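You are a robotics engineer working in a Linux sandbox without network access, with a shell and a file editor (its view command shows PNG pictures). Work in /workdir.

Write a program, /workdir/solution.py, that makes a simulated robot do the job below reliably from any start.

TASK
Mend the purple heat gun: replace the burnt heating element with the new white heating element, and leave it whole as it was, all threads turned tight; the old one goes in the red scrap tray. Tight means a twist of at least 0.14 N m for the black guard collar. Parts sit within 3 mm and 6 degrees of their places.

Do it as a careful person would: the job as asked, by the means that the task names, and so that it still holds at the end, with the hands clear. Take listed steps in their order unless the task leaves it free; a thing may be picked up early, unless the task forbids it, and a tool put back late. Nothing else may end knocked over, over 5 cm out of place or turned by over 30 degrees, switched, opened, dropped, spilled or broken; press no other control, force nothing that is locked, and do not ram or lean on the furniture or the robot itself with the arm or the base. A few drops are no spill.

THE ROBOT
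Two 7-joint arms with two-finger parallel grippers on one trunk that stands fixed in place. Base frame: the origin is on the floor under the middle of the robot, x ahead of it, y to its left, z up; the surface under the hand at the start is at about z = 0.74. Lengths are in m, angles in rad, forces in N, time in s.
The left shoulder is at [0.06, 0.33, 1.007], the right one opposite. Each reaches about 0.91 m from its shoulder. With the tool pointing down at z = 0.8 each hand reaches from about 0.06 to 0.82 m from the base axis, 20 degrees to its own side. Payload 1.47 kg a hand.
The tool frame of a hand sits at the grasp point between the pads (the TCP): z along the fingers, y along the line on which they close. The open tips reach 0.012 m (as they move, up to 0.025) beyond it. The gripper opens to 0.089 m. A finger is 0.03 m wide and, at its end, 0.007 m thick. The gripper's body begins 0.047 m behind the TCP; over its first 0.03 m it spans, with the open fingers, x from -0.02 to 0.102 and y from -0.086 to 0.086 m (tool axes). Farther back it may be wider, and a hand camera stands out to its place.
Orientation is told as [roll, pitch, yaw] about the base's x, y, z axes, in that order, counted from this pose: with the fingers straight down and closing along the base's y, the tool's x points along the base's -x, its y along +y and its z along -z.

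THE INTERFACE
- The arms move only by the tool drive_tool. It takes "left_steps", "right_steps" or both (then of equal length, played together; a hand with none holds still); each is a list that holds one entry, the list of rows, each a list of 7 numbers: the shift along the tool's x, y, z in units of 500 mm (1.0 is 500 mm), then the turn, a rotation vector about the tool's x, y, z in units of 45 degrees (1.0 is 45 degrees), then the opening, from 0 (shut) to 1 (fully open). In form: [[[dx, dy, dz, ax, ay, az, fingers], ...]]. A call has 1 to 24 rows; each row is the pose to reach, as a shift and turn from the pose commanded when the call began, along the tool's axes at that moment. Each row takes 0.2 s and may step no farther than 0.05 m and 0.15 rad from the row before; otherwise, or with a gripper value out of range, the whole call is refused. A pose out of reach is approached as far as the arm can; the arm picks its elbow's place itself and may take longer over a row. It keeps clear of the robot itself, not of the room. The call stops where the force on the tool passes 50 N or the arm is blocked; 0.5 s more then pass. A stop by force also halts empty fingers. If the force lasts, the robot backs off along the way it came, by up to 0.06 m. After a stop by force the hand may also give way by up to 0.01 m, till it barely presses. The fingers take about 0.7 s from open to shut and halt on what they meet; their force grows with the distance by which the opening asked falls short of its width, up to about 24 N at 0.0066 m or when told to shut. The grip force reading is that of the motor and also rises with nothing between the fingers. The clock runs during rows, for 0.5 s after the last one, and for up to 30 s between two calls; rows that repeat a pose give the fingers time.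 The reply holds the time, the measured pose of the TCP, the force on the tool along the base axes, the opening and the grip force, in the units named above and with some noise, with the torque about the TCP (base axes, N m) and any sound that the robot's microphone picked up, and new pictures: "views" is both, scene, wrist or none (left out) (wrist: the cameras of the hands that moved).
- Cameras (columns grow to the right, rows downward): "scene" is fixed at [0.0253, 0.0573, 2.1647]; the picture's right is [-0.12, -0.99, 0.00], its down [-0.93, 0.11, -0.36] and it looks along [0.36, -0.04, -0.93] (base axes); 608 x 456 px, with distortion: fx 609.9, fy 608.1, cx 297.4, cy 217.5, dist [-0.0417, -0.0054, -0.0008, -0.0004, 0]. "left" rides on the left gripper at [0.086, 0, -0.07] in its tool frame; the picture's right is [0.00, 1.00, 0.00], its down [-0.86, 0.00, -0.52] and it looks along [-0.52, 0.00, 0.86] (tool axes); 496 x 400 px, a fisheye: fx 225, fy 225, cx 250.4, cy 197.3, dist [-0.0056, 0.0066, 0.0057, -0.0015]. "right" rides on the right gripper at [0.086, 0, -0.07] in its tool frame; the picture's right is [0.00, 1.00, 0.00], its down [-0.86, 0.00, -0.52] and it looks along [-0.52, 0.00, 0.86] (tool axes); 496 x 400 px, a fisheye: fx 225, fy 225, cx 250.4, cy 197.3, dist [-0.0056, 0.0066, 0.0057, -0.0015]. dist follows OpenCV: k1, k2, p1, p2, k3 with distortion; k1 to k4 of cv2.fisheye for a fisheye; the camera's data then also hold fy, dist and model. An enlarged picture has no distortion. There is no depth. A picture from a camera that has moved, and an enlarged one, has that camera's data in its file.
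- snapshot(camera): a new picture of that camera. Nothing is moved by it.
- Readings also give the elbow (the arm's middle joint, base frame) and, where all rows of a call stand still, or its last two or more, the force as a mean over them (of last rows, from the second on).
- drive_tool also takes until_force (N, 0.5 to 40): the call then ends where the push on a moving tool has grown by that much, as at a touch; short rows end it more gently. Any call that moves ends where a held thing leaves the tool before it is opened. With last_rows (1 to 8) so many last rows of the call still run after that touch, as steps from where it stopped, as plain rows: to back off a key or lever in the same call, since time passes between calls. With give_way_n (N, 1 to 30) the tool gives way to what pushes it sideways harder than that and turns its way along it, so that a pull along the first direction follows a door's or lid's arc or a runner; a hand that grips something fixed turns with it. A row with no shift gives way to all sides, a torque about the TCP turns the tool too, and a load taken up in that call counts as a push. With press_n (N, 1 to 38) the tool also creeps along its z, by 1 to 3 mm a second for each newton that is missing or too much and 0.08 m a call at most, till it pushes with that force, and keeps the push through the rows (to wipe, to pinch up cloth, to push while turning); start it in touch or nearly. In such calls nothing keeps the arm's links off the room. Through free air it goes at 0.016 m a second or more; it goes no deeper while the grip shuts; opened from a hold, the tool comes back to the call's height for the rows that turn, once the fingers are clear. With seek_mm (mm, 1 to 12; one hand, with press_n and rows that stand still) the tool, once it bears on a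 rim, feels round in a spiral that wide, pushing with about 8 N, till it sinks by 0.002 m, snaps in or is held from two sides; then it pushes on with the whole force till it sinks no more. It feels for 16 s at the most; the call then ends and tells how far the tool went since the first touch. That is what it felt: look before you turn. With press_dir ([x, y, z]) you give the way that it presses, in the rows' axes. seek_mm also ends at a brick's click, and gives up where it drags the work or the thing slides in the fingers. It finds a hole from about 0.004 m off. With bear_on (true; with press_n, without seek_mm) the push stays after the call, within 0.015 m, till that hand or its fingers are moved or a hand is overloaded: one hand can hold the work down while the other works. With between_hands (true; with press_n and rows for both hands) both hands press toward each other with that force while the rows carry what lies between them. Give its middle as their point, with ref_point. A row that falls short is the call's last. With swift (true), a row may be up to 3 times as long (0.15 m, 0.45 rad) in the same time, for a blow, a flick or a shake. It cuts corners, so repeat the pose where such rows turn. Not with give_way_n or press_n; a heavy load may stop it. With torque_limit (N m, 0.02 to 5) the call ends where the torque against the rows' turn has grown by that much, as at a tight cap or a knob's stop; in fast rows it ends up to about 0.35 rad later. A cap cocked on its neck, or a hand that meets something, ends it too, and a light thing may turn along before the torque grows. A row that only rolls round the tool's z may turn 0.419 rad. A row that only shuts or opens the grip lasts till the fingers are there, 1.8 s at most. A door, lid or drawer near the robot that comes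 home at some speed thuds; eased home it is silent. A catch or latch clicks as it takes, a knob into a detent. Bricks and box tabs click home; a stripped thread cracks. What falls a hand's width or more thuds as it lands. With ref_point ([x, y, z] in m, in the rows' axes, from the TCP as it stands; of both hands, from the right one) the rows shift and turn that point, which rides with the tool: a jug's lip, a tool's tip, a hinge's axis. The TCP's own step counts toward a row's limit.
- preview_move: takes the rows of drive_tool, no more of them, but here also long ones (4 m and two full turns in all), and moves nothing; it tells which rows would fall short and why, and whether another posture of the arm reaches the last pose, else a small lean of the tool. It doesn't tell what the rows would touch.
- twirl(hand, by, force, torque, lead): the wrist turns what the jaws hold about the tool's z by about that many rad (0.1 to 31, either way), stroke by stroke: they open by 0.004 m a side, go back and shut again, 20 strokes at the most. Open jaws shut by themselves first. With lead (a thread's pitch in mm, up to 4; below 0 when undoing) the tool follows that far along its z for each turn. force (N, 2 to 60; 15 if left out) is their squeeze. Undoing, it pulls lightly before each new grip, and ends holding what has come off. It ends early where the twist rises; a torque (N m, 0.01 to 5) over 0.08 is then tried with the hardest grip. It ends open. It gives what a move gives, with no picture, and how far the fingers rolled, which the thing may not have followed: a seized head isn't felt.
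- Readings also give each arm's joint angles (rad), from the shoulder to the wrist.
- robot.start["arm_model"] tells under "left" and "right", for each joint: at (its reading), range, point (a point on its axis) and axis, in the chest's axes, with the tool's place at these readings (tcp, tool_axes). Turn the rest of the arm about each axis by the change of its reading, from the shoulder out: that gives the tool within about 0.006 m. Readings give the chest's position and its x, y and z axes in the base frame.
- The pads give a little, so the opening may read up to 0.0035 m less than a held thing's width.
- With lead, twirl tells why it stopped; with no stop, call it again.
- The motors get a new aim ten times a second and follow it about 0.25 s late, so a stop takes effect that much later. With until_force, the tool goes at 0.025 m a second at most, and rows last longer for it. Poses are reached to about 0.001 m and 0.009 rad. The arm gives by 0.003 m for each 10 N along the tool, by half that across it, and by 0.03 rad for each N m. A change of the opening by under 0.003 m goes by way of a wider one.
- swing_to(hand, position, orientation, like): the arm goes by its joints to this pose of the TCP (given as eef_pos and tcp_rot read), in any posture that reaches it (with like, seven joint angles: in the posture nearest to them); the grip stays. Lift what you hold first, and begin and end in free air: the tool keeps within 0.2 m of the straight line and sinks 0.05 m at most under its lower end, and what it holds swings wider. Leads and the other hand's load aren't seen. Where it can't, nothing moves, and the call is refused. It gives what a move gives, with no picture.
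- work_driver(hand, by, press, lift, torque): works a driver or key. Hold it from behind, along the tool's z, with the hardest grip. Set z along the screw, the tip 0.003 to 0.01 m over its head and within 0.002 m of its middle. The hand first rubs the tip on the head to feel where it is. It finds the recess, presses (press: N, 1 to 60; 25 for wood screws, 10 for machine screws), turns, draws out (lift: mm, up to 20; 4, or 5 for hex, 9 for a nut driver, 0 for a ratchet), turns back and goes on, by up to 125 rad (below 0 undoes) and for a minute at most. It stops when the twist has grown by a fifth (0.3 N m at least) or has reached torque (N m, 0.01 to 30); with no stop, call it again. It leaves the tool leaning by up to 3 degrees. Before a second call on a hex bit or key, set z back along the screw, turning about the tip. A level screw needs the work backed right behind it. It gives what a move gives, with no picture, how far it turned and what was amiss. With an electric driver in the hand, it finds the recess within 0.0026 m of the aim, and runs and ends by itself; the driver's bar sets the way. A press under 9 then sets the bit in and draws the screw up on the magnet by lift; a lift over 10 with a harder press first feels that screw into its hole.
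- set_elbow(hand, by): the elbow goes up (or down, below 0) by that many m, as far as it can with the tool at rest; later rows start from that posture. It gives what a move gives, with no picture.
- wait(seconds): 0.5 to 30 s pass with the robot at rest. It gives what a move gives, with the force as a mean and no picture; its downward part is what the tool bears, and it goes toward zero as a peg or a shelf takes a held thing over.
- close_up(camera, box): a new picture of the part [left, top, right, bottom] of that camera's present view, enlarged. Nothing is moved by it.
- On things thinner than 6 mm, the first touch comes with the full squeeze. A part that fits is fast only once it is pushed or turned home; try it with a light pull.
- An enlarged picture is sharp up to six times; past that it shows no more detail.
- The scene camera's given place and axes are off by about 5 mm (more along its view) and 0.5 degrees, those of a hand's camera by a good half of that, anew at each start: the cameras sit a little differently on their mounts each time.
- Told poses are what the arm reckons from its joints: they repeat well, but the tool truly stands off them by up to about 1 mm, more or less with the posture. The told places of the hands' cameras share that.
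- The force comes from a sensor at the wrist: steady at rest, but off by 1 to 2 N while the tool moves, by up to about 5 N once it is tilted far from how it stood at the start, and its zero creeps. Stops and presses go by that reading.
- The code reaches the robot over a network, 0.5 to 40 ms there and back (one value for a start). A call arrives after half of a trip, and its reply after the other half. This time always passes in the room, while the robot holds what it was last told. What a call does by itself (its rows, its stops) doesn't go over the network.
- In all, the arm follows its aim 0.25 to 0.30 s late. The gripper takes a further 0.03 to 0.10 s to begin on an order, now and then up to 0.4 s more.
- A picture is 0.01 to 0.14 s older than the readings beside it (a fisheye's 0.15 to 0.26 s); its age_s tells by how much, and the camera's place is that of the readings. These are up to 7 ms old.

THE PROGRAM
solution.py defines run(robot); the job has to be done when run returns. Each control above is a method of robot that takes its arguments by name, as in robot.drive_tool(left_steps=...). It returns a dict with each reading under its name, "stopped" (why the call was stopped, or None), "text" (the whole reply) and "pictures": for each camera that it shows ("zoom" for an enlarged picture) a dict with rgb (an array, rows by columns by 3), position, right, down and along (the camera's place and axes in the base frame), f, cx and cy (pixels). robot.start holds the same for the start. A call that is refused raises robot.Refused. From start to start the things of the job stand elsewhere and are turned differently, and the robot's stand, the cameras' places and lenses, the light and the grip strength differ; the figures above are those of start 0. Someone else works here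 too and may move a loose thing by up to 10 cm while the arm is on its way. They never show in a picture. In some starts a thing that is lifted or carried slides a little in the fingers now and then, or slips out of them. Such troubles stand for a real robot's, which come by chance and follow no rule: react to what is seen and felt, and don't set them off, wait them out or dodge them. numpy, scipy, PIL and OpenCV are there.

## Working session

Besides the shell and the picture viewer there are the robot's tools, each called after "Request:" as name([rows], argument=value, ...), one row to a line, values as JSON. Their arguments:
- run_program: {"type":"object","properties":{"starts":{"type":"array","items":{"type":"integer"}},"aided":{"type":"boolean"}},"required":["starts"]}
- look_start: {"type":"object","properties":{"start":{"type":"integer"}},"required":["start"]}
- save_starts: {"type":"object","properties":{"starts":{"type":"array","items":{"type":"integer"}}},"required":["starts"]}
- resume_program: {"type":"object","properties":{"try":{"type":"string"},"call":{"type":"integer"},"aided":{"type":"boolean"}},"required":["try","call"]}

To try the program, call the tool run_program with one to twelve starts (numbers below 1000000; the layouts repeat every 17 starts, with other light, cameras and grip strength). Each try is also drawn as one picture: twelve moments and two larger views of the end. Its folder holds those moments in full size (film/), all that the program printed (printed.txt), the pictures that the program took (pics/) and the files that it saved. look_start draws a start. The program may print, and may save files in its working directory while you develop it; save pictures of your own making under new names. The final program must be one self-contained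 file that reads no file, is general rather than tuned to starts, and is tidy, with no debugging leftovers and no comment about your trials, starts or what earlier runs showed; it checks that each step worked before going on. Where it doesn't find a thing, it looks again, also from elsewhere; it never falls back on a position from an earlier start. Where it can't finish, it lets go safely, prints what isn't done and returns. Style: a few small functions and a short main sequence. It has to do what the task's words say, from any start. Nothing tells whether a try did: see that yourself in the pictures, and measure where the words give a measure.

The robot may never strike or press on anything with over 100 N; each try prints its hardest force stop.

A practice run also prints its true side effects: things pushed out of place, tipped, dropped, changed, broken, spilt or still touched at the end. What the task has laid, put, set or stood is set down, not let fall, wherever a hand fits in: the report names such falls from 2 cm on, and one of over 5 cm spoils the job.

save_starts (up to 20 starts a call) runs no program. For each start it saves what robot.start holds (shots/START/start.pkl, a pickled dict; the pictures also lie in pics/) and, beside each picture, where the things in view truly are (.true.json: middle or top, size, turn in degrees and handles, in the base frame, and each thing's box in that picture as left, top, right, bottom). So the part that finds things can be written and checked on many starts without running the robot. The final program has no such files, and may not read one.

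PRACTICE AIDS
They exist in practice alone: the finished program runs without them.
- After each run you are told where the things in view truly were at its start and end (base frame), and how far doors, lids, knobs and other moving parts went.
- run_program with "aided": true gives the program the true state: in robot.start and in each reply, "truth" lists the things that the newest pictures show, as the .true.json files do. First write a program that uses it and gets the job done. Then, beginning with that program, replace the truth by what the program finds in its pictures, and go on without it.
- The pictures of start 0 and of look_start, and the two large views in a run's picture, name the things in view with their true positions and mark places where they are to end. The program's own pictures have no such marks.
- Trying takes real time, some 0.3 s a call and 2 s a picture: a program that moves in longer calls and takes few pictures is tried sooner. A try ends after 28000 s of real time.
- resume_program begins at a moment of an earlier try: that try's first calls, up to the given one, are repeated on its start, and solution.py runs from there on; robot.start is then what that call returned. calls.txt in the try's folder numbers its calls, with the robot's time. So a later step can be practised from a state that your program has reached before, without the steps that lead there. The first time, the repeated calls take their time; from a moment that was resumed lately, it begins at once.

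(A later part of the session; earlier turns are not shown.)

Request:
run_program(starts=[20,28], aided=true)

```text
start 20: the program ran to its end; ended at 233 s after 192 calls; force stops 0; side effects: none; picture: runs/016_start20/film.png
truly, at the start (base frame, m): steel nozzle tube middle [0.645, 0.07, 0.899], turned -90.0 degrees; white heating element middle [0.53, 0.375, 0.753], turned 3.0 degrees; black guard collar middle [0.645, 0.07, 0.87], turned -90.0 degrees; burnt heating element middle [0.645, 0.07, 0.89], turned -90.0 degrees; red scrap tray top [0.635, -0.225, 0.744], turned -90.0 degrees; spares block middle [0.635, 0.28, 0.749], turned -90.0 degrees; purple heat gun middle [0.645, 0.013, 0.81], turned -90.0 degrees; red scrap tray middle [0.635, -0.225, 0.757], turned -90.0 degrees
truly, at the end (base frame, m): steel nozzle tube middle [0.645, 0.07, 0.899], turned -90.0 degrees; white heating element middle [0.53, 0.375, 0.753], turned 3.0 degrees; black guard collar middle [0.645, 0.07, 0.87], turned -90.0 degrees; burnt heating element middle [0.645, 0.07, 0.89], turned -90.0 degrees; red scrap tray top [0.635, -0.225, 0.744], turned -90.0 degrees
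Trouble: row 1 steps farther than a row can; nothing moved
Trouble: row 1 steps farther than a row can; nothing moved
Trouble: row 1 steps farther than a row can; nothing moved
Trouble: row 1 steps farther than a row can; nothing moved
Trouble: row 1 steps farther than a row can; nothing moved
Not done: find the heat gun and the tray; lay out the white element; unscrew the collar; take off the tube; put the burnt element in the tray; plug in the white element; put the tube back; screw the collar on tight

start 28: the program ran to its end; ended at 229 s after 190 calls; force stops 0; side effects: none; picture: runs/016_start28/film.png
truly, at the start (base frame, m): steel nozzle tube middle [0.595, -0.08, 0.899], turned -90.0 degrees; white heating element middle [0.727, -0.121, 0.753], turned -52.0 degrees; black guard collar middle [0.595, -0.08, 0.87], turned -90.0 degrees; burnt heating element middle [0.595, -0.08, 0.89], turned -90.0 degrees; red scrap tray top [0.585, -0.375, 0.744], turned -90.0 degrees; purple heat gun middle [0.595, -0.137, 0.81], turned -90.0 degrees
truly, at the end (base frame, m): steel nozzle tube middle [0.595, -0.08, 0.899], turned -90.0 degrees; white heating element middle [0.727, -0.121, 0.753], turned -52.0 degrees; black guard collar middle [0.595, -0.08, 0.87], turned -90.0 degrees; burnt heating element middle [0.595, -0.08, 0.89], turned -90.0 degrees; red scrap tray top [0.585, -0.375, 0.744], turned -90.0 degrees; red scrap tray middle [0.585, -0.375, 0.757], turned -90.0 degrees
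Trouble: row 1 steps farther than a row can; nothing moved
Trouble: row 1 steps farther than a row can; nothing moved
Trouble: row 1 steps farther than a row can; nothing moved
Trouble: row 1 steps farther than a row can; nothing moved
Trouble: row 1 steps farther than a row can; nothing moved
Not done: find the heat gun and the tray; lay out the white element; unscrew the collar; take off the tube; put the burnt element in the tray; plug in the white element; put the tube back; screw the collar on tight
```

```bash
cd /workdir; ls runs | tail -2; grep -v "travel\|aim\|calibrate<" runs/016_start20/log.txt | cut -c1-175
```

```text
016_start20
016_start28
== step 0 find the heat gun and the tray call 4 t 2.0
   patch is_red 0.0223 [ 0.638 -0.226  0.76 ]
   patch is_red 0.0199 [ 0.634 -0.228  0.76 ]
   patch is_purple 0.0048 [0.635 0.07  0.81 ]
   patch is_purple 0.0053 [0.638 0.01  0.81 ]
001 t9 l tube 1.32 [0.6498, 0.0691, 0.8951] d[11.8 59.1 -3.9] [-0.  0.  0.] err [ 4.8 -0.9 -3.9] tilt 0 yaw -90.0 | 1s find_nozzle<survey
   cal right [0.645 0.07  0.932] [2.9 0.1 0.1] [ 0.   -0.05 -0.  ]
Trouble: row 1 steps farther than a row can; nothing moved
== step 0 find the heat gun and the tray call 38 t 43.1
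   patch is_red 0.0 None
   patch is_red 0.0207 [ 0.64  -0.222  0.76 ]
   patch is_purple 0.0018 [0.643 0.047 0.81 ]
   patch is_purple 0.0019 [ 0.823 -0.351  0.81 ]
   patch is_purple 0.0076 [0.631 0.021 0.81 ]
   patch is_purple 0.0056 [0.653 0.063 0.81 ]
008 t55 l tube 1.35 [0.6503, 0.0691, 0.8967] d[19.3 48.  -2.3] [-0.  0.  0.] err [ 5.3 -0.9 -2.3] tilt 0 yaw -90.0 | 1s find_nozzle<survey
   cal right [0.645 0.07  0.932] [ 3.  -0.1  0.1] [-0.01 -0.05 -0.  ]
Trouble: row 1 steps farther than a row can; nothing moved
== step 0 find the heat gun and the tray call 76 t 89.0
   patch is_red 0.0 None
   patch is_red 0.0206 [ 0.64  -0.222  0.76 ]
   patch is_purple 0.0018 [0.642 0.045 0.81 ]
   patch is_purple 0.0019 [ 0.822 -0.351  0.81 ]
   patch is_purple 0.0076 [0.631 0.021 0.81 ]
   patch is_purple 0.0054 [0.647 0.055 0.81 ]
015 t101 l tube 1.34 [0.6503, 0.0689, 0.8963] d[19.3 47.7 -2.7] [-0.  0.  0.] err [ 5.3 -1.1 -2.7] tilt 0 yaw -90.0 | 1s find_nozzle<survey
   cal right [0.645 0.07  0.932] [3.  0.1 0. ] [ 0.   -0.06  0.  ]
Trouble: row 1 steps farther than a row can; nothing moved
== step 0 find the heat gun and the tray call 114 t 135.3
   patch is_red 0.0 None
   patch is_red 0.0207 [ 0.64  -0.222  0.76 ]
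   patch is_purple 0.0018 [0.644 0.046 0.81 ]
   patch is_purple 0.0019 [ 0.822 -0.352  0.81 ]
   patch is_purple 0.0076 [0.631 0.02  0.81 ]
   patch is_purple 0.0053 [0.65  0.056 0.81 ]
022 t147 l tube 1.35 [0.6503, 0.0691, 0.8959] d[19.4 48.6 -3.1] [-0.  0.  0.] err [ 5.3 -0.9 -3.1] tilt 0 yaw -90.0 | 1s find_nozzle<survey
   cal right [0.645 0.07  0.932] [ 2.6 -0.   0.2] [-0.02 -0.04  0.01]
Trouble: row 1 steps farther than a row can; nothing moved
== step 0 find the heat gun and the tray call 152 t 180.7
   patch is_red 0.0 None
   patch is_red 0.0204 [ 0.64  -0.222  0.76 ]
   patch is_purple 0.0017 [0.64  0.042 0.81 ]
   patch is_purple 0.0019 [ 0.82  -0.352  0.81 ]
   patch is_purple 0.0076 [0.631 0.021 0.81 ]
   patch is_purple 0.0053 [0.651 0.063 0.81 ]
029 t192 l tube 1.34 [0.6498, 0.0692, 0.8965] d[18.8 47.8 -2.5] [-0.  0.  0.] err [ 4.8 -0.8 -2.5] tilt 0 yaw -90.0 | 1s find_nozzle<survey
   cal right [0.645 0.07  0.932] [ 3.  -0.2 -0.2] [-0.01 -0.05  0.  ]
Trouble: row 1 steps farther than a row can; nothing moved
Not done: find the heat gun and the tray; lay out the white element; unscrew the collar; take off the tube; put the burnt element in the tray; plug in the white element; put t
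```

```bash
cd /workdir && cat dev/main.py | sed -n 1,470p
```

```text
"""Mends the purple heat gun: collar and tube off, elements swapped, tube and collar back on.

Parts are found by fitting their outlines to enlarged pictures of the hand cameras. A pose is a
centre and a frame, whose z is the part's axis and whose y runs through an element's two pins.
A hand's frame is that of its roll, pitch and yaw: upright with the fingers down. A part is stood
up or laid down by taking it at one of the pitches OVER and UNDER and putting it at the other.
"""
from collections import namedtuple
from dataclasses import dataclass

import cv2
import numpy as np
from scipy.spatial.transform import Rotation

UP = np.array([0.0, 0.0, 1.0])
TOOL_AXES = np.diag([-1.0, 1.0, -1.0])
UPRIGHT = np.eye(3)
LYING = Rotation.from_euler('y', -90, degrees=True).as_matrix()
OVER, UNDER = np.radians([55, -35])     # pitches with the camera over and under the fingers
FULL_OPENING = 0.0888
TABLE = 0.74
SOCKET_TOP = TABLE + 0.130
CLEAR = TABLE + 0.245                   # a hand at this height carries any part over the gun
HIGH = TABLE + 0.36                     # a hand at this height may swing freely
THREAD = 0.006                          # how far the collar is screwed down

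Pose = namedtuple('Pose', 'centre frame')


class Trouble(Exception):
    """A step did not work out."""


def heading(angle):
    return np.array([np.cos(angle), np.sin(angle), 0.0])


def bearing(vector):
    return np.arctan2(vector[1], vector[0])


def wrap(angle, middle=0.0):
    return (angle - middle + np.pi) % (2 * np.pi) - np.pi + middle


def slope(rise, run):
    """The angle of a line, whichever way round it is taken."""
    return wrap(2 * np.arctan2(rise, run)) / 2


def frame_of(angles):
    return Rotation.from_euler('xyz', angles).as_matrix()


def at_height(point, z):
    return np.array([point[0], point[1], z])


def apart(a, b):
    return np.linalg.norm((a - b)[:2])


def stance(frame):
    """1 for an upright part, 0 for a lying one and -1 for one that is upside down."""
    return int(np.sign(frame[2, 2]) * (abs(frame[2, 2]) > 0.7))


# ---------------------------------------------------------------- the parts

def arc(radius, height, start=-2.0, end=2.0, count=40, y=0.0, face=0):
    """Points of a circle round the axis (mm), in quarter turns from the side facing the camera.
    With face 1 or -1 they show only from above or from below."""
    return [(y, radius, height, start + (k + 0.5) / count * (end - start), 0, face)
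            for k in range(count)]


def flanks(radius, low, high, count, y=0.0):
    """Points of a cylinder's two contour lines (mm)."""
    return [(y, radius, h, side, 1, 0) for side in (-1, 1) for h in np.linspace(low, high, count)]


def pin(y):
    return (flanks(1.75, -28.5, -22.5, 5, y) + arc(1.75, -19.3, -0.7, 0.7, 5, y, -1)
            + arc(0.6, -30.5, -0.6, 0.6, 6, y, 1) + arc(0.7, -30.5, 1.4, 2.6, 6, y, -1))


def outline(*pieces):
    return np.array(sum(pieces, [])) * [1e-3, 1e-3, 1e-3, 1, 1, 1]


ELEMENT_EDGES = outline(
    *[arc(13, 4 * ring + h, -0.65, 0.65, 6) for ring in range(8) for h in (-7.25, -6.05)],
    pin(-6.5), pin(6.5), flanks(13, -18.5, 27, 12),
    arc(13, -19.3, -0.9, 0.9, 12), arc(13, -19.3, 1.1, 2.9, 8, face=-1),
    arc(11.4, 30.8, -0.9, 0.9, 10), arc(11.4, 30.8, 1.1, 2.9, 12, face=1))
TUBE_EDGES = outline(
    arc(15, 33, count=48, face=1), arc(16.5, 33, -1, 1, 16), arc(16.5, 33, 1, 3, 16, face=1),
    flanks(16.5, -12, 28, 8), arc(20.5, -31, -1, 1, 12),
    arc(20.5, -33, 1, 3, 16, face=-1), arc(15, -33, count=24, face=-1))
COLLAR_EDGES = outline(
    arc(26.6, -15, -0.9, 0.9, 24), arc(25.5, -3.5, -0.8, 0.8, 10), flanks(26.1, -13, 9, 5),
    arc(25.9, 10.8, 0.9, 1.5, 8, face=1), arc(25.9, 10.8, -1.5, -0.9, 8, face=1),
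    arc(22, 15, -1, 1, 8), arc(22, 15, 1.5, 2.5, 10, face=1),
    arc(16.9, 15, -1, 1, 24, face=1), arc(16.9, 15, 1, 3, 8, face=1),
    arc(26.6, -15, 1, 3, 24, face=-1), arc(21, -15, count=24, face=-1))
SOCKET_EDGES = outline(
    arc(14.3, 0, count=48), arc(14.2, -3, -0.9, 0.9, 20), arc(20.6, -3.8, 1, 3, 24),
    arc(2, 0, count=16, y=-6.5), arc(2, 0, count=16, y=6.5))


@dataclass(eq=False)
class Part:
    """A round part: its looks, its measures, and where it was last known to be."""
    name: str
    edges: np.ndarray
    width: float
    length: float
    seat: float                 # height of its centre in the whole gun
    hold: float = 0.0           # it is held so far above its centre
    pinned: bool = False
    least: float = 0.9          # the least score of a true fit
    blur: float = 0.15          # how far its edges are from true circles (mm)
    shades: tuple = (0, 9)      # its brightness as a share of the table's
    pose: Pose = None
    lost: bool = False

    def resting(self, point, way):
        """The centre of the part when it rests on a point in a stance."""
        return point + (self.length if way else self.width) / 2 * UP

    def settled(self, point, frame):
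        """The pose in which it rests on a point, turned as little as may be from a frame."""
        axis = frame[:, 2]
        level = axis * (UP if stance(frame) else 1 - UP)
        turn = np.cross(axis, level) / np.linalg.norm(level)
        turn /= np.sinc(np.arcsin(np.linalg.norm(turn)) / np.pi)
        return Pose(self.resting(point, stance(frame)), Rotation.from_rotvec(turn).as_matrix() @ frame)

    def on_table(self, point, reach, way):
        """The guess and the span for the part in a stance, within a reach (mm) of a point."""
        centre = self.resting(at_height(point, TABLE + 0.002), way)
        if way:
            return Pose(centre, np.diag([1, way, way])), [reach, reach, 4, 0, 0, 0]
        spin = 95 if self.pinned and reach < 20 else 0
        return Pose(centre, LYING), [4, reach, reach, 185, 5, spin]


# ---------------------------------------------------------------- seeing

def project(picture, points):
    v = (points - picture['position']) @ picture['axes'].T
    if picture.get('model') == 'fisheye':
        radius = np.hypot(v[..., 0], v[..., 1]) + 1e-9
        gain = np.arctan2(radius, v[..., 2]) / radius
    else:
        gain = 1 / np.maximum(v[..., 2], 1e-3)
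    return picture['f'] * gain[..., None] * v[..., :2] + [picture['cx'], picture['cy']]


def sample(image, pixels):
    return cv2.remap(image, pixels.astype(np.float32), None, cv2.INTER_LINEAR)


def edge_field(picture, blur):
    """Cosine and sine of twice the direction of the edges, weighted by their local prominence."""
    image = cv2.GaussianBlur(picture['rgb'].astype(np.float32), (0, 0), 0.9)
    gradient = cv2.Scharr(image, -1, 1, 0) + 1j * cv2.Scharr(image, -1, 0, 1)
    twice, power = -(gradient ** 2).sum(2), (abs(gradient) ** 2).sum(2)
    around = cv2.GaussianBlur(power, (0, 0), 1.3 * blur + 1.5) + 6 * np.median(power) + 1
    weight = picture.get('mask', 1) / around
    return cv2.GaussianBlur(np.dstack([twice.real, twice.imag]), (0, 0), blur) * weight[..., None]


def masked(picture, part, table_colour):
    """The picture with a mask that keeps only what is grey and about as bright as the part."""
    shade = cv2.GaussianBlur(picture['rgb'].astype(np.float32), (0, 0), 1) / table_colour
    low, high = shade.min(2), shade.max(2)
    mask = (low > 0.75 * high - 0.02) & (low >= part.shades[0]) & (high < part.shades[1])
    spread = cv2.erode if part.shades[0] else cv2.dilate
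    return dict(picture, mask=spread(mask.astype(np.uint8), np.ones((7, 7), np.uint8)))


def drawn(picture, edges, centres, frames):
    """Where an outline's points show for each pose, their directions, and which of them show."""
    y, radius, height, quarters, lengthwise, face = edges.T
    eye = np.einsum('nji,nj->in', frames, picture['position'] - centres)[..., None]
    graze = np.arccos(np.minimum(1, radius / np.hypot(eye[0], eye[1] - y)))
    angle = np.arctan2(eye[1] - y, eye[0]) + quarters * np.where(lengthwise, graze, np.pi / 2)
    cos, sin = np.cos(angle), np.sin(angle)
    points = np.stack([radius * cos, y + radius * sin, height + 0 * cos], -1)
    along = np.stack([(lengthwise - 1) * sin, (1 - lengthwise) * cos, lengthwise + 0 * cos], -1)
    here, next_to = (project(picture, centres[:, None] + p @ frames.transpose(0, 2, 1))
                     for p in (points, points + 1e-4 * along))
    step = next_to - here
    return here, np.arctan2(step[..., 1], step[..., 0]), face * (eye[2] - height) >= 0


def agreement(picture, field, edges, centres, frames):
    pixels, direction, shows = drawn(picture, edges, centres, frames)
    found = sample(field, pixels)
    alike = found[..., 0] * np.cos(2 * direction) + found[..., 1] * np.sin(2 * direction)
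    return (alike * shows).sum(1) / shows.sum(1)


def fit(picture, part, guess, span, mesh=2.5, starts=3):
    """Likely poses of a part, as (score, pose), refined from the best of a grid. Span is how far
    it may be from the guess along the guess's x, y, z (mm) and round them (degrees)."""
    unit = np.array([1e-3] * 3 + [np.pi / 180] * 3)
    span, step = span * unit, np.array([mesh] * 3 + [3 * mesh] * 2 + [30]) * unit
    pixels_per_mm = picture['f'] / np.linalg.norm(guess.centre - picture['position']) / 1000
    fields = [edge_field(picture, max(0.7, blur * pixels_per_mm))
              for blur in np.geomspace(0.4 * mesh, part.blur, 4)]

    def poses(q):
        return (guess.centre + q[:, :3] @ guess.frame.T,
                guess.frame @ Rotation.from_euler('XYZ', q[:, 3:]).as_matrix())

    def ranked(q, field, edges):
        scores = [agreement(picture, field, edges, *poses(batch))
                  for batch in np.array_split(q, len(q) // 2000 + 1)]
        return q[np.argsort(-np.concatenate(scores))]

    ticks = [np.arange(-(s // d), s // d + 1) * d for s, d in zip(span, step)]
    grid = ranked(np.stack(np.meshgrid(*ticks), -1).reshape(-1, 6), fields[0], part.edges[::5])
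    random, found = np.random.default_rng(0), []
    while len(grid) and len(found) < starts:
        q, spread = grid[0], np.diag(np.minimum(span, step)) ** 2
        grid = grid[(abs(grid - q) > np.maximum(1.5 * step, span / 6)).any(1)]
        for level in range(16):
            tries = np.clip(random.multivariate_normal(q, spread, 300), -span, span)
            best = ranked(tries, fields[level // 4], part.edges)[:30]
            q, spread = best.mean(0), 0.3 * spread + 1.2 * np.cov(best.T)
        centres, frames = poses(q[None])
        score = agreement(picture, fields[-1], part.edges, centres, frames)[0]
        found.append((score, Pose(centres[0], frames[0])))
    return found


def best_fits(picture, part, guesses, **options):
    found = [item for guess in guesses for item in fit(picture, part, *guess, **options)]
    return sorted(found, key=lambda item: -item[0])


def is_purple(red, green, blue):
    return (blue > 1.35 * green + 5) & (red > 1.1 * green)


def is_red(red, green, blue):
    return (red > 2.2 * green + 10) & (red > 2.2 * blue + 10) & (green < 1.35 * blue + 5)


def patch(picture, coloured, z):
    """Area and middle of the largest patch of a colour, seen on the plane at height z."""
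    cell = 0.004
    x, y = np.meshgrid(np.arange(0.2, 0.9, cell), np.arange(-0.7, 0.7, cell))
    points = np.stack([x, y, np.full_like(x, z)], -1)
    colours = sample(cv2.GaussianBlur(picture['rgb'], (0, 0), 1), project(picture, points))
    mask = coloured(*colours.astype(float).transpose(2, 0, 1)).astype(np.uint8)
    count, labels = cv2.connectedComponents(cv2.dilate(mask, np.ones((5, 5), np.uint8)))
    if count < 2:
        return 0.0, None
    inside = points[(labels == np.bincount(labels[mask > 0]).argmax()) & (mask > 0)]
    middle = cv2.minAreaRect(inside[:, :2].astype(np.float32))[0]
    return len(inside) * cell ** 2, at_height(middle, z)


# ---------------------------------------------------------------- one hand

class Hand:
    """An arm with its gripper and its camera."""

    def __init__(self, robot, side):
        self.robot, self.side = robot, side
        self.sign = 1 if side == 'left' else -1
        self.shoulder = np.array([0.06, 0.33 * self.sign, 1.007])
        self.part = None            # what it holds
        self.hold = None            # the pose of that in the hand's frame
        self.snaps = 0              # how often something was heard to snap home
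        self.camera_error = np.zeros(6)
        self.note(robot.wait(seconds=0.5))
        self.grip = self.opening
        self.mount = self.snapshot()
        self.mount['position'] = (self.mount['position'] - self.pos) @ self.frame
        self.mount['axes'] = self.mount['axes'] @ self.frame

    def note(self, reply):
        """Takes in a reply, checks the hold, and returns why the call was stopped."""
        self.pos, self.angles, self.joints = (
            np.array(reply[f'{self.side}_{key}'], float)
            for key in ('eef_pos', 'tcp_rot', 'joint angles'))
        self.opening = reply[f'{self.side}_opening']
        self.angles[2] = wrap(self.angles[2], self.yaw_at(self.pos, self.joints[6] + np.pi))
        self.frame = frame_of(self.angles)
        self.snaps += reply['text'].count('heard: snap')
        if self.part:
            self.part.pose = Pose(self.pos + self.frame @ self.hold.centre,
                                  self.frame @ self.hold.frame)
            if self.opening < self.part.width - 0.006:
                part, self.part = self.part, None
                raise lose(part, 'slipped out of the fingers')
        return reply['stopped'] or ''

    def yaw_at(self, point, turned=0.6):
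        """The yaw at a point, turned so far from where the camera is toward the shoulder."""
        return bearing(point - self.shoulder) + self.sign * turned

    def unwound(self, yaw, point):
        """The yaw, counted so that the last joint gets there without passing its stop."""
        if abs(wrap(yaw - self.angles[2])) < 0.3:
            return wrap(yaw, self.angles[2])
        return wrap(yaw, self.yaw_at(point, np.pi - 0.35))

    def drawn_in(self, point, reach, z):
        """The point at height z, drawn in to within a reach of the shoulder."""
        share = min(1, reach / apart(point, self.shoulder))
        return at_height(self.shoulder + share * (point - self.shoulder), z)

    def go(self, pos=None, angles=None, step=0.03, rest=1, **options):
        """Moves in a straight line, and returns whether until_force ended the move."""
        pos = self.pos if pos is None else pos
        angles = np.array(self.angles if angles is None else angles, float)
        angles[2] = self.unwound(angles[2], pos)
        count = int(max(np.linalg.norm(pos - self.pos) / step,
                        np.linalg.norm(angles - self.angles) / 0.12)) + 1
        way = [(self.pos + share * (pos - self.pos), self.angles + share * (angles - self.angles))
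               for share in np.minimum(1, np.arange(1, count + rest + 1) / count)]
        for first in range(0, len(way), 24):
            rows = [self.row(*pose) for pose in way[first:first + 24]]
            stopped = self.note(self.robot.drive_tool(**{f'{self.side}_steps': [rows]}, **options))
            if stopped and 'until_force' in options:
                return True
            if stopped:
                raise Trouble(f'the {self.side} hand was stopped: {stopped}')
        if np.linalg.norm(pos - self.pos) > 0.006 or abs(wrap(angles - self.angles)).max() > 0.06:
            raise Trouble(f'the {self.side} hand does not reach {pos.round(3)}')
        return False

    def row(self, pos, angles):
        shift = (pos - self.pos) @ self.frame @ TOOL_AXES
        turn = Rotation.from_matrix(self.frame.T @ frame_of(angles)).as_rotvec() @ TOOL_AXES
        return [*map(float, shift / 0.5), *map(float, turn / (np.pi / 4)),
                float(min(1, self.grip / FULL_OPENING))]

    def settle(self, pos, angles):
        for _ in range(3):
            self.go(pos, angles, step=0.015)
            if apart(pos, self.pos) < 0.0004:
                break

    def touch(self, depth, force=2.5):
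        """Sinks slowly, and returns whether it met something."""
        return self.go(self.pos - depth * UP, step=0.002, rest=0, until_force=force)

    def lower(self, pos, angles=None):
        """Comes down gently through what should be free air."""
        if self.go(pos, angles, step=0.01, until_force=7):
            raise Trouble(f'something is in the way of the {self.side} hand')

    def rise(self):
        if self.pos[2] < CLEAR - 0.005:
            self.go(at_height(self.pos, min(CLEAR, self.pos[2] + 0.03)), step=0.006, rest=0)
            self.go(self.drawn_in(self.pos, 0.67, CLEAR), rest=0,
                    step=0.012 if self.pos[2] > SOCKET_TOP else 0.03)

    def swing(self, pos, angles):
        """Swings by the joints to high over a point, which also sets the elbow straight."""
        self.go(self.drawn_in(self.pos, 0.45, HIGH), step=0.045, rest=0)
        ahead = self.yaw_at(pos, 0)
        like = [-self.sign * ahead, 0, 0, 1.7, 0, 1.5,
                wrap(self.sign * (angles[2] - ahead) - np.pi, -0.35)]
        self.note(self.robot.swing_to(
            hand=self.side, position=self.drawn_in(pos, 0.45, HIGH).tolist(),
            orientation=[float(wrap(a)) for a in angles], like=[float(a) for a in like]))

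    def travel(self, pos, angles):
        """Goes up, across and down to a pose."""
        self.rise()
        turn = abs(self.unwound(angles[2], pos) - self.angles[2])
        if turn > 1.8 or abs(self.joints[2]) > 0.7 or apart(pos, self.pos) > 0.4:
            self.swing(pos, angles)
        self.go(self.drawn_in(pos, 0.67, max(CLEAR, pos[2])), angles, step=0.04)
        if pos[2] < CLEAR - 0.1:
            self.go(self.drawn_in(pos, 0.69, CLEAR - 0.085), rest=0)
        if pos[2] < CLEAR:
            self.lower(pos, angles)

    def home(self):
        spot = np.array([0.32, 0.42 * self.sign, HIGH])
        if np.linalg.norm(self.pos - spot) > 0.02:
            self.rise()
            self.swing(spot, [0, 0, self.yaw_at(spot)])

    def fingers(self, opening):
        self.grip = opening
        self.go()

    def take_up(self, part):
        """Counts a part as held, if the fingers are as wide as it is."""
        if abs(self.opening - part.width) > 0.004:
            raise lose(part, 'is not between the fingers')
        self.part, self.grip = part, 0
        self.hold = Pose((part.pose.centre - self.pos) @ self.frame, self.frame.T @ part.pose.frame)

    def release(self, gap):
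        part, self.part = self.part, None
        self.fingers(part.width + gap)

    def twirl(self, **how):
        stopped = self.note(self.robot.twirl(hand=self.side, **how))
        self.grip = self.opening
        return stopped

    def corrected(self, picture):
        """The picture, with the camera's place put right."""
        shift, turn = self.camera_error.reshape(2, 3) @ self.frame.T
        axes = Rotation.from_rotvec(turn).apply([picture[key] for key in ('right', 'down', 'along')])
        return dict(picture, position=picture['position'] + shift, axes=axes)

    def snapshot(self):
        return self.corrected(self.robot.snapshot(camera=self.side)['pictures'][self.side])

    def close_up(self, point, radius):
        point = (point - self.pos) @ self.frame
        half = max(42, self.mount['f'] * radius / np.linalg.norm(point - self.mount['position']))
        size = np.array(self.mount['rgb'].shape[1::-1])
        half = min(half, size.min() / 2)
        middle = np.clip(project(self.mount, point), half, size - half)
        box = [int(edge) for edge in (*(middle - half), *(middle + half))]
        return self.corrected(self.robot.close_up(camera=self.side, box=box)['pictures']['zoom'])

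    def see(self, part, *guesses, table_colour=None, **options):
        """Looks for a part about guesses (pose and span), and returns whether it is there."""
        pose, span = guesses[0]
        picture = self.close_up(pose.centre, 0.036 + max(span[:3]) / 1000)
        if table_colour is not None:
            picture = masked(picture, part, table_colour)
        score, pose = best_fits(picture, part, guesses, **options)[0]
        if score > part.least:
            part.pose, part.lost = pose, False
        return score > part.least

    def measure_hold(self):
        """Looks how the part lies between the fingers by now."""
        part = self.part
        spin = 35 if part.pinned else 0
        for span in ([6, 6, 8, 8, 8, spin], [18, 18, 24, 36, 36, spin]):
            if self.see(part, (part.pose, span), mesh=span[0] / 3, starts=4):
                return self.take_up(part)
        raise Trouble(f'the {part.name} does not show between the fingers')

    def pose_for(self, goal):
        """The hand's position and angles that bring the held part to a pose."""
        frame = goal.frame @ self.hold.frame.T
        return goal.centre - frame @ self.hold.centre, Rotation.from_matrix(frame).as_euler('xyz')

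    def resting_angles(self):
        """The angles at which the held part may be put down: a tube or collar upright if it can
        be, else lying with its lower end to the left and any pins as level as the fingers allow."""
        pins, axis = self.hold.frame[:, 1], self.hold.frame[:, 2]
        if abs(axis[2]) > 0.94:
            return [0, 0, 0.2 * self.sign]
        if abs(axis[2]) < 0.3:
            roll = np.clip(-slope(pins[2], pins[1]), -0.28, 0.28) * self.part.pinned
            return [roll, 0, -np.pi / 2 * np.sign(axis[0])]
        if axis[2] > 0 and not self.part.pinned:
            return [0, UNDER, 0]
        return [0, OVER, np.pi / 2 * self.sign]

    def set_down(self, point):
        """Puts the held part down on a point by touch, and lets go without rolling it."""
```

```bash
cd /workdir && cat dev/main.py | sed -n 470,920p
```

```text
        """Puts the held part down on a point by touch, and lets go without rolling it."""
        part, angles = self.part, self.resting_angles()
        way = stance(frame_of(angles) @ self.hold.frame)
        self.travel(part.resting(point + 0.04 * UP, way) - frame_of(angles) @ self.hold.centre, angles)
        self.measure_hold()
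        pos, angles = self.pose_for(part.settled(point, part.pose.frame))
        self.go(pos + 0.025 * UP, angles, rest=0)
        self.lower(pos + 0.009 * UP)
        if not self.touch(0.025):
            raise Trouble(f'there is nothing to set the {part.name} on')
        self.release(0.018 if way else 0.0035)
        if not way:
            self.go(rest=4)
        self.go(self.pos + 0.016 * UP, step=0.003, rest=0)
        self.go(self.pos + 0.04 * UP)

    def insert(self, goal, entry):
        """Lowers the held part by its entry depth to its seat. Where it lands on an edge, it is
        lifted and tried a little aside."""
        ticks = np.arange(-3, 4) * 0.0007
        offsets = sorted((np.array([x, y, 0]) for x in ticks for y in ticks), key=np.linalg.norm)
        for count in (9, 21, 37):
            self.measure_hold()
            pos, angles = self.pose_for(goal)
            self.settle(pos + (entry + 0.003) * UP, angles)
            left = offsets[:count]
            while left:
                self.touch(self.pos[2] - pos[2] + 0.004, 3.5)
                if self.pos[2] < pos[2] + 0.002:
                    return
                left = [o for o in left[1:] if apart(pos + o, self.pos) > 0.0003]
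                self.go(self.pos + 0.0025 * UP, rest=0)
                if left:
                    self.go(at_height(pos + left[0], self.pos[2]), angles)
            self.go(at_height(self.pos, pos[2] + entry + 0.012), step=0.01)
        raise Trouble(f'the {self.part.name} does not go in')


def lose(part, why):
    """Marks a part as to be looked for, and returns the trouble to raise."""
    part.lost = True
    return Trouble(f'the {part.name} {why}')


# ---------------------------------------------------------------- the bench

class Bench:
    """The two hands and the things on the table: finding, taking and parking them."""

    def __init__(self, robot):
        self.hands = self.left, self.right = Hand(robot, 'left'), Hand(robot, 'right')
        element = dict(edges=ELEMENT_EDGES, width=0.026, length=0.061, seat=SOCKET_TOP + 0.0195,
                       hold=0.012, pinned=True, least=0.62)
        self.parts = self.collar, self.tube, self.old, self.new = (
            Part('collar', COLLAR_EDGES, 0.051, 0.030, SOCKET_TOP, hold=0.003, least=0.66,
                 blur=0.35, shades=(0, 0.5)),
            Part('tube', TUBE_EDGES, 0.0325, 0.066, SOCKET_TOP + 0.029),
            Part('burnt element', shades=(0, 0.5), **element),
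            Part('white element', shades=(0.42, 9), **element))
        self.socket = Part('socket', SOCKET_EDGES, 0.029, 0.003, SOCKET_TOP)
        self.gun = self.handle = self.tray = None
        self.fitter = None          # the hand that works over the gun
        self.blocked = []           # spots where something was in the way

    def use(self, hand):
        """Sends the other hand out of the way."""
        (self.left if hand is self.right else self.right).home()
        return hand

    def nearest(self, point):
        return min(self.hands, key=lambda hand: apart(point, hand.shoulder))

    def seated(self, part, above=0.0):
        return Pose(at_height(self.gun, part.seat + above), UPRIGHT)

    def on_gun(self, part):
        return apart(part.pose.centre, self.gun) < 0.03 and part.pose.centre[2] > SOCKET_TOP - 0.01

    def others(self, part):
        return [other.pose.centre for other in self.parts if other is not part and other.pose]

    def find_colour(self, name, coloured, z):
        for lookout in (None, (0.36, 0.15), (0.45, 0.35), (0.3, 0.3)):
            for hand in self.hands if lookout else ():
                spot = np.array([lookout[0], lookout[1] * hand.sign, HIGH])
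                hand.travel(spot, [0, 0, 0.3 * hand.sign])
            area, middle = max((patch(hand.snapshot(), coloured, z) for hand in self.hands),
                               key=lambda found: found[0])
            if area > 0.003:
                return middle
        raise Trouble(f'the {name} is not to be seen')

    def find_nozzle(self):
        self.gun = body = self.find_colour('heat gun', is_purple, TABLE + 0.07)
        hand = self.use(self.nearest(body))
        for shift in ((-0.09, 0.03), (-0.05, -0.06), (-0.15, 0.1)):
            spot = hand.drawn_in(body + [*shift, 0], 0.56, HIGH)
            hand.travel(spot, [0, 0, hand.yaw_at(spot, 0.4)])
            wide = self.seated(self.tube), [110, 110, 4, 0, 0, 0]
            if hand.see(self.tube, wide, mesh=4, starts=6):
                self.gun = self.tube.pose.centre
                self.handle = heading(bearing(body - self.gun))
                self.fitter = self.nearest(self.gun)
                return
        raise Trouble('the nozzle is not to be seen')

    def calibrate(self, hand):
        """The nozzle stands still: how it seems to move from view to view is the camera's error."""
        rim = at_height(self.gun, self.tube.seat + 0.033)
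        views = [(rim + 0.02 * heading(yaw * hand.sign) + 0.085 * UP, [0, UNDER, yaw * hand.sign])
                 for yaw in (-0.5, 0, 0.6)]
        if apart(rim, hand.shoulder) < 0.67:
            views += [(rim + 0.045 * UP, [0, 0, hand.yaw_at(rim, turned)])
                      for turned in (3.8, 2.2, 0.6)]
        hand.camera_error = np.zeros(6)
        self.use(hand).travel(*views[0])
        terms = [np.diag([0, 0, 0.8] + [0.13] * 3 + [0.08] * 3)]
        values = [terms[0][:, 2] * rim[2]]
        for view in views:
            hand.go(*view, rest=2)
            if hand.see(self.tube, (self.seated(self.tube), [12, 12, 12, 0, 0, 0])):
                seen = self.tube.pose.centre + 0.033 * UP
                ray = seen - hand.pos - hand.frame @ hand.mount['position']
                terms.append(np.hstack([UPRIGHT, -hand.frame, np.cross(UPRIGHT, ray) @ hand.frame]))
                values.append(seen)
        if len(values) < 4:
            raise Trouble('the nozzle does not show from close by')
        solved = np.linalg.lstsq(np.vstack(terms), np.concatenate(values), rcond=None)[0]
        self.gun, hand.camera_error = solved[:3], solved[3:]

    def over_gun(self):
        hand = self.use(self.fitter)
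        hand.travel(at_height(self.gun, CLEAR), [0, 0, hand.yaw_at(self.gun)])
        return hand

    def sight(self, part):
        """Checks from above that a part is seated on the gun, and takes the gun's place from it."""
        hand = self.over_gun()
        seen = hand.see(part, (self.seated(part), [8, 8, 0 if part.pinned else 8, 0, 0, 0]))
        if not seen or abs(part.pose.centre[2] - part.seat) > 0.0025:
            raise lose(part, 'is not in its seat')
        self.gun = part.pose.centre
        return hand

    def fell_back(self, part):
        """Looks whether a part that got lost over the gun has stayed on it."""
        if not self.on_gun(part) or part.pinned and self.on_gun(self.tube):
            return False
        hand = self.over_gun()
        if part.pinned and hand.see(self.socket, (self.seated(self.socket), [6, 6, 3, 0, 0, 20])):
            return False
        return hand.see(part, (self.seated(part, 0.032), [12, 12, 40, 25, 25, 0]), mesh=4, starts=6)

    def search(self, part):
        """Looks for a lost part, beginning where it was last."""
        part.lost = True
        if part.pose and self.fell_back(part):
            return
        last = part.pose.centre if part.pose else self.gun + [-0.12, 0.1, 0]
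        tiles = [np.array([self.gun[0] + x, y, 0]) for x in (-0.16, 0.06)
                 for y in (-0.36, -0.12, 0.12, 0.36)]
        tiles.sort(key=lambda tile: apart(tile, last) + 0.2 * (tile[1] * last[1] < 0))
        for turned in (0.6, 2.6):
            for tile in [last] + tiles:
                hand = self.use(self.nearest(tile))
                spot = hand.drawn_in(tile, 0.61, CLEAR + 0.04)
                hand.travel(spot, [0, 0, hand.yaw_at(spot, turned)])
                if self.spy(hand, part, tile):
                    return
        raise Trouble(f'the {part.name} is not to be seen')

    def spy(self, hand, part, tile):
        """Picks the likeliest places from a wide picture, and looks closely at each."""
        ways = (0, -1) if part.pinned else (1, 0, -1)
        picture = hand.close_up(at_height(tile, TABLE), 0.155)
        colour = np.percentile(picture['rgb'], 80, axis=(0, 1))
        guesses = [part.on_table(tile, 135, way) for way in ways]
        tried = []
        for score, pose in best_fits(masked(picture, part, colour), part, guesses, mesh=5, starts=8):
            fresh = all(apart(pose.centre, spot) > 0.025 for spot in tried + self.others(part))
            if score > 0.27 and fresh and len(tried) < 2:
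                tried.append(pose.centre)
                guesses = [part.on_table(pose.centre, 25, way) for way in ways]
                if hand.see(part, *guesses, table_colour=colour, starts=6):
                    return True
        return False

    def confirm(self, hand, part):
        """Takes a close look at a part, and returns whether it is still where it was."""
        if self.on_gun(part):
            return hand.see(part, (part.pose, [6, 6, 8, 6, 6, 0]))
        return hand.see(part, part.on_table(part.pose.centre, 12, stance(part.pose.frame)), starts=8)

    def staged(self, part):
        """Whether a part lies free before the gun, ready to be stood up by the right hand."""
        centre, (_, pins, axis) = part.pose.centre, part.pose.frame.T
        return (axis[1] < -0.92 and abs(centre[0] - self.gun[0] + 0.17) < 0.04
                and abs(centre[1]) < 0.16 and (abs(pins[2]) < 0.6 or not part.pinned)
                and all(apart(centre - [0, 0.04, 0], spot) > 0.075 for spot in self.others(part)))

    def room(self, part, yaw):
        """A measure of how well the fingers and the camera keep clear of other things."""
        centre = part.pose.centre
        gun = [self.gun + along * self.handle for along in (0, 0.045, 0.09, 0.13)]
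        fingers = min(apart(centre + side * heading(yaw + np.pi / 2), spot)
                      for side in (-0.045, 0.045) for spot in self.others(part) + gun)
        camera = min(apart(centre - 0.09 * heading(yaw), spot) for spot in gun)
        return 2 * min(fingers, 0.06) + min(camera, 0.16) + 0.05 * np.cos(yaw)

    def user(self, part):
        return self.right if part.pinned else self.fitter

    def approach(self, part):
        """The hand that is to take a part from where it is, and that hand's pose."""
        centre, axis, way = part.pose.centre, part.pose.frame[:, 2], stance(part.pose.frame)
        hand = self.user(part)
        if apart(centre, hand.shoulder) > 0.62 and not self.on_gun(part):
            hand = self.nearest(centre)
        if way == 0 and part is not self.old and self.staged(part):
            hand, pitch, yaws = self.right, OVER, [bearing(axis)]
        elif way == 0:
            pitch, yaws = 0, [bearing(axis), bearing(-axis)]
        elif way < 0 or part.pinned:
            axis, pitch, yaws = UP, UNDER, [0, -0.6, 0.6, 1.2 * hand.sign]
        else:
            pitch, yaws = 0, [hand.yaw_at(centre, turned) for turned in (0.6, 1.2, 1.8, 2.4, 3.0)]
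        yaw = yaws[0] if self.on_gun(part) else max(yaws, key=lambda yaw: self.room(part, yaw))
        pos = centre + part.hold * axis + 0.017 * frame_of([0, pitch, yaw])[:, 2]
        return hand, at_height(pos, max(pos[2], TABLE + 0.028)), [0, pitch, yaw]

    def pick(self, part):
        """Takes a part from wherever it has got to, and returns the hand that holds it."""
        if part is self.collar and self.on_gun(part) and part.pose.centre[2] < part.seat + 0.01:
            return self.unscrew()
        for _ in range(5):
            hand, pos, angles = self.approach(part)
            self.use(hand).fingers(part.width + 0.018)
            hand.travel(pos + 0.05 * UP, angles)
            if not self.confirm(hand, part):
                self.search(part)
                continue
            taker, pos, turned = self.approach(part)
            if taker is hand and abs(wrap(np.subtract(turned, angles))).max() < 0.7:
                hand.settle(pos + 0.04 * UP, turned)
                part.lost = True
                hand.lower(pos)
                hand.fingers(0)
                hand.take_up(part)
                part.lost = False
                return hand
        raise Trouble(f'the {part.name} does not stay put')

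    def onto_collar(self, hand, z):
        """Sets the open fingers round the collar, square to the thread."""
        hand.fingers(self.collar.width + 0.018)
        angles = [0, 0, hand.yaw_at(self.gun)]
        hand.settle(at_height(self.gun, min(hand.pos[2], CLEAR - 0.025)), angles)
        hand.lower(at_height(self.gun, z + 0.0205), angles)

    def unscrew(self):
        hand, collar = self.sight(self.tube), self.collar
        self.onto_collar(hand, collar.pose.centre[2])
        if 'come off' not in hand.twirl(by=-20, force=24, torque=1.0, lead=-3):
            raise lose(collar, 'does not come off')
        collar.pose = Pose(hand.pos - 0.021 * UP, hand.frame)
        hand.take_up(collar)
        return hand

    def put_aside(self, hand):
        """Puts the held part on a free spot before the gun, apart from the others."""
        part, side = hand.part, self.fitter.sign
        if stance(frame_of(hand.resting_angles()) @ hand.hold.frame):
            places = [0.12, 0.25, -0.08, 0, -0.2]
        else:
            places = [-0.08, 0, 0.12, -0.14, 0.25]
        spots = [np.array([self.gun[0] - 0.17, y * side, TABLE]) for y in places]
        taken = self.others(part) + self.blocked
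        spot = max(spots, key=lambda spot: min(0.11, *(apart(spot, other) for other in taken))
                   - (apart(spot, hand.shoulder) > 0.66))
        self.blocked.append(spot)
        hand.set_down(spot)
        self.blocked.pop()

    def fetch(self, part):
        """Gets a part into the hand that is to use it, the right way round."""
        for _ in range(8):
            hand = self.pick(part)
            upness = hand.hold.frame[2, 2]
            usable = part is self.old or (0.3 < upness < 0.94 if part.pinned else upness > 0.94)
            if hand is self.user(part) and usable:
                return hand
            self.put_aside(hand)
        raise Trouble(f'the {part.name} does not come to lie handy')

    def look_for_tray(self, hand, angles):
        for _ in range(3):
            before = self.tray
            hand.travel(at_height(before + 0.17 * frame_of(angles)[:, 2], CLEAR), angles)
            self.tray = self.find_colour('tray', is_red, TABLE + 0.02)
            if apart(before, self.tray) < 0.025:
                return

    def free_hands(self):
        """Puts down what is still held, and lifts both hands clear."""
        for hand in self.hands:
            if hand.part:
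                self.put_aside(hand)
            elif hand.pos[2] < CLEAR - 0.005:
                hand.fingers(max(hand.opening + 0.008, 0.04))
            hand.rise()

    def recover(self):
        self.free_hands()
        for part in self.parts:
            if part.lost:
                self.search(part)


# ---------------------------------------------------------------- the steps

def survey(bench):
    bench.tray = bench.find_colour('tray', is_red, TABLE + 0.02)
    bench.find_nozzle()
    for hand in sorted(bench.hands, key=lambda hand: hand is bench.fitter):
        bench.calibrate(hand)
    for part in (bench.collar, bench.tube, bench.old):
        part.pose = bench.seated(part)


def lay_out(bench, part):
    if part.pose is None:
        bench.search(part)
    if not bench.staged(part):
        bench.put_aside(bench.pick(part))


def take_off(bench, part):
    if bench.on_gun(part):
        bench.put_aside(bench.pick(part))


def scrap(bench, part):
    hand = bench.fetch(part)
    angles = hand.resting_angles()
    bench.look_for_tray(hand, angles)
    hand.set_down(at_height(bench.tray, TABLE + 0.004))
    seen = bench.confirm(hand, part)
    bench.look_for_tray(hand, angles)
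    if not seen or apart(part.pose.centre, bench.tray) > 0.04:
        raise lose(part, 'is not in the tray')


def plug_in(bench, part):
    hand, socket = bench.fetch(part), bench.socket
    hand.go(hand.pos + 0.03 * UP, step=0.006)
    hand.measure_hold()
    pins = frame_of([0, UNDER, 0]) @ hand.hold.frame[:, 1]
    yaw = slope(pins[0], pins[1])
    hand.travel(at_height(bench.gun + 0.015 * heading(yaw), CLEAR - 0.025), [0, UNDER, yaw])
    if not hand.see(socket, (bench.seated(socket), [8, 8, 3, 0, 0, 35])):
        raise Trouble('the socket does not show')
    way_round = np.sign(socket.pose.frame[:, 1] @ part.pose.frame[:, 1])
    goal = Pose(socket.pose.centre + (part.seat - socket.seat) * UP,
                socket.pose.frame * [way_round, way_round, 1])
    hand.go(hand.pose_for(goal)[0] + 0.03 * UP)
    snaps = hand.snaps
    hand.insert(goal, 0.011)
    hand.touch(0.01, 10)
    if hand.snaps == snaps:
        raise Trouble(f'the {part.name} did not snap home')
    hand.release(0.02)
    hand.go(hand.pos + 0.05 * hand.frame[:, 2], step=0.015, rest=0)


def put_on(bench, part, onto, above=0.0):
    """Fetches the tube or the collar and lowers it over what is seated on the gun."""
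    if not bench.on_gun(part):
        bench.sight(onto)
    hand = bench.fetch(part)
    point = bench.gun + (part.seat + above - part.length / 2 - bench.gun[2]) * UP
    bench.over_gun()
    hand.insert(part.settled(point, part.pose.frame), 0.06)
    hand.release(0.018)
    return hand


def refit_tube(bench):
    put_on(bench, bench.tube, bench.new)
    bench.sight(bench.tube)


def refit_collar(bench):
    collar = bench.collar
    hand = put_on(bench, collar, bench.tube, THREAD)
    bench.onto_collar(hand, collar.seat + THREAD)
    stopped = hand.twirl(by=20, force=20, torque=0.3, lead=3)
    hand.fingers(collar.width + 0.02)
    bench.sight(bench.tube)
    seen = hand.see(collar, (bench.seated(collar), [1, 1, 9, 0, 0, 0]))
    if 'twist' not in stopped or seen and collar.pose.centre[2] > bench.gun[2] - 0.0265:
        raise lose(collar, 'is not screwed home')


def attempt(bench, step, errors):
    """Tries a step until it works, and returns whether it did."""
    for _ in range(5):
        try:
            bench.recover()
            step()
            return True
        except errors as trouble:
            print('Trouble:', trouble)
    return False


def plan(bench):
    return [
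        ('find the heat gun and the tray', lambda: survey(bench)),
        ('lay out the white element', lambda: lay_out(bench, bench.new)),
        ('unscrew the collar', lambda: take_off(bench, bench.collar)),
        ('take off the tube', lambda: take_off(bench, bench.tube)),
        ('put the burnt element in the tray', lambda: scrap(bench, bench.old)),
        ('plug in the white element', lambda: plug_in(bench, bench.new)),
        ('put the tube back', lambda: refit_tube(bench)),
        ('screw the collar on tight', lambda: refit_collar(bench)),
    ]


def run(robot):
    bench, errors = Bench(robot), (Trouble, robot.Refused)
    steps = plan(bench)
    while steps and attempt(bench, steps[0][1], errors):
        steps.pop(0)
    if steps:
        print('Not done:', '; '.join(name for name, _ in steps))
    for finish in (bench.free_hands, bench.left.home, bench.right.home):
        try:
            finish()
        except errors as trouble:
            print('Trouble:', trouble)
```

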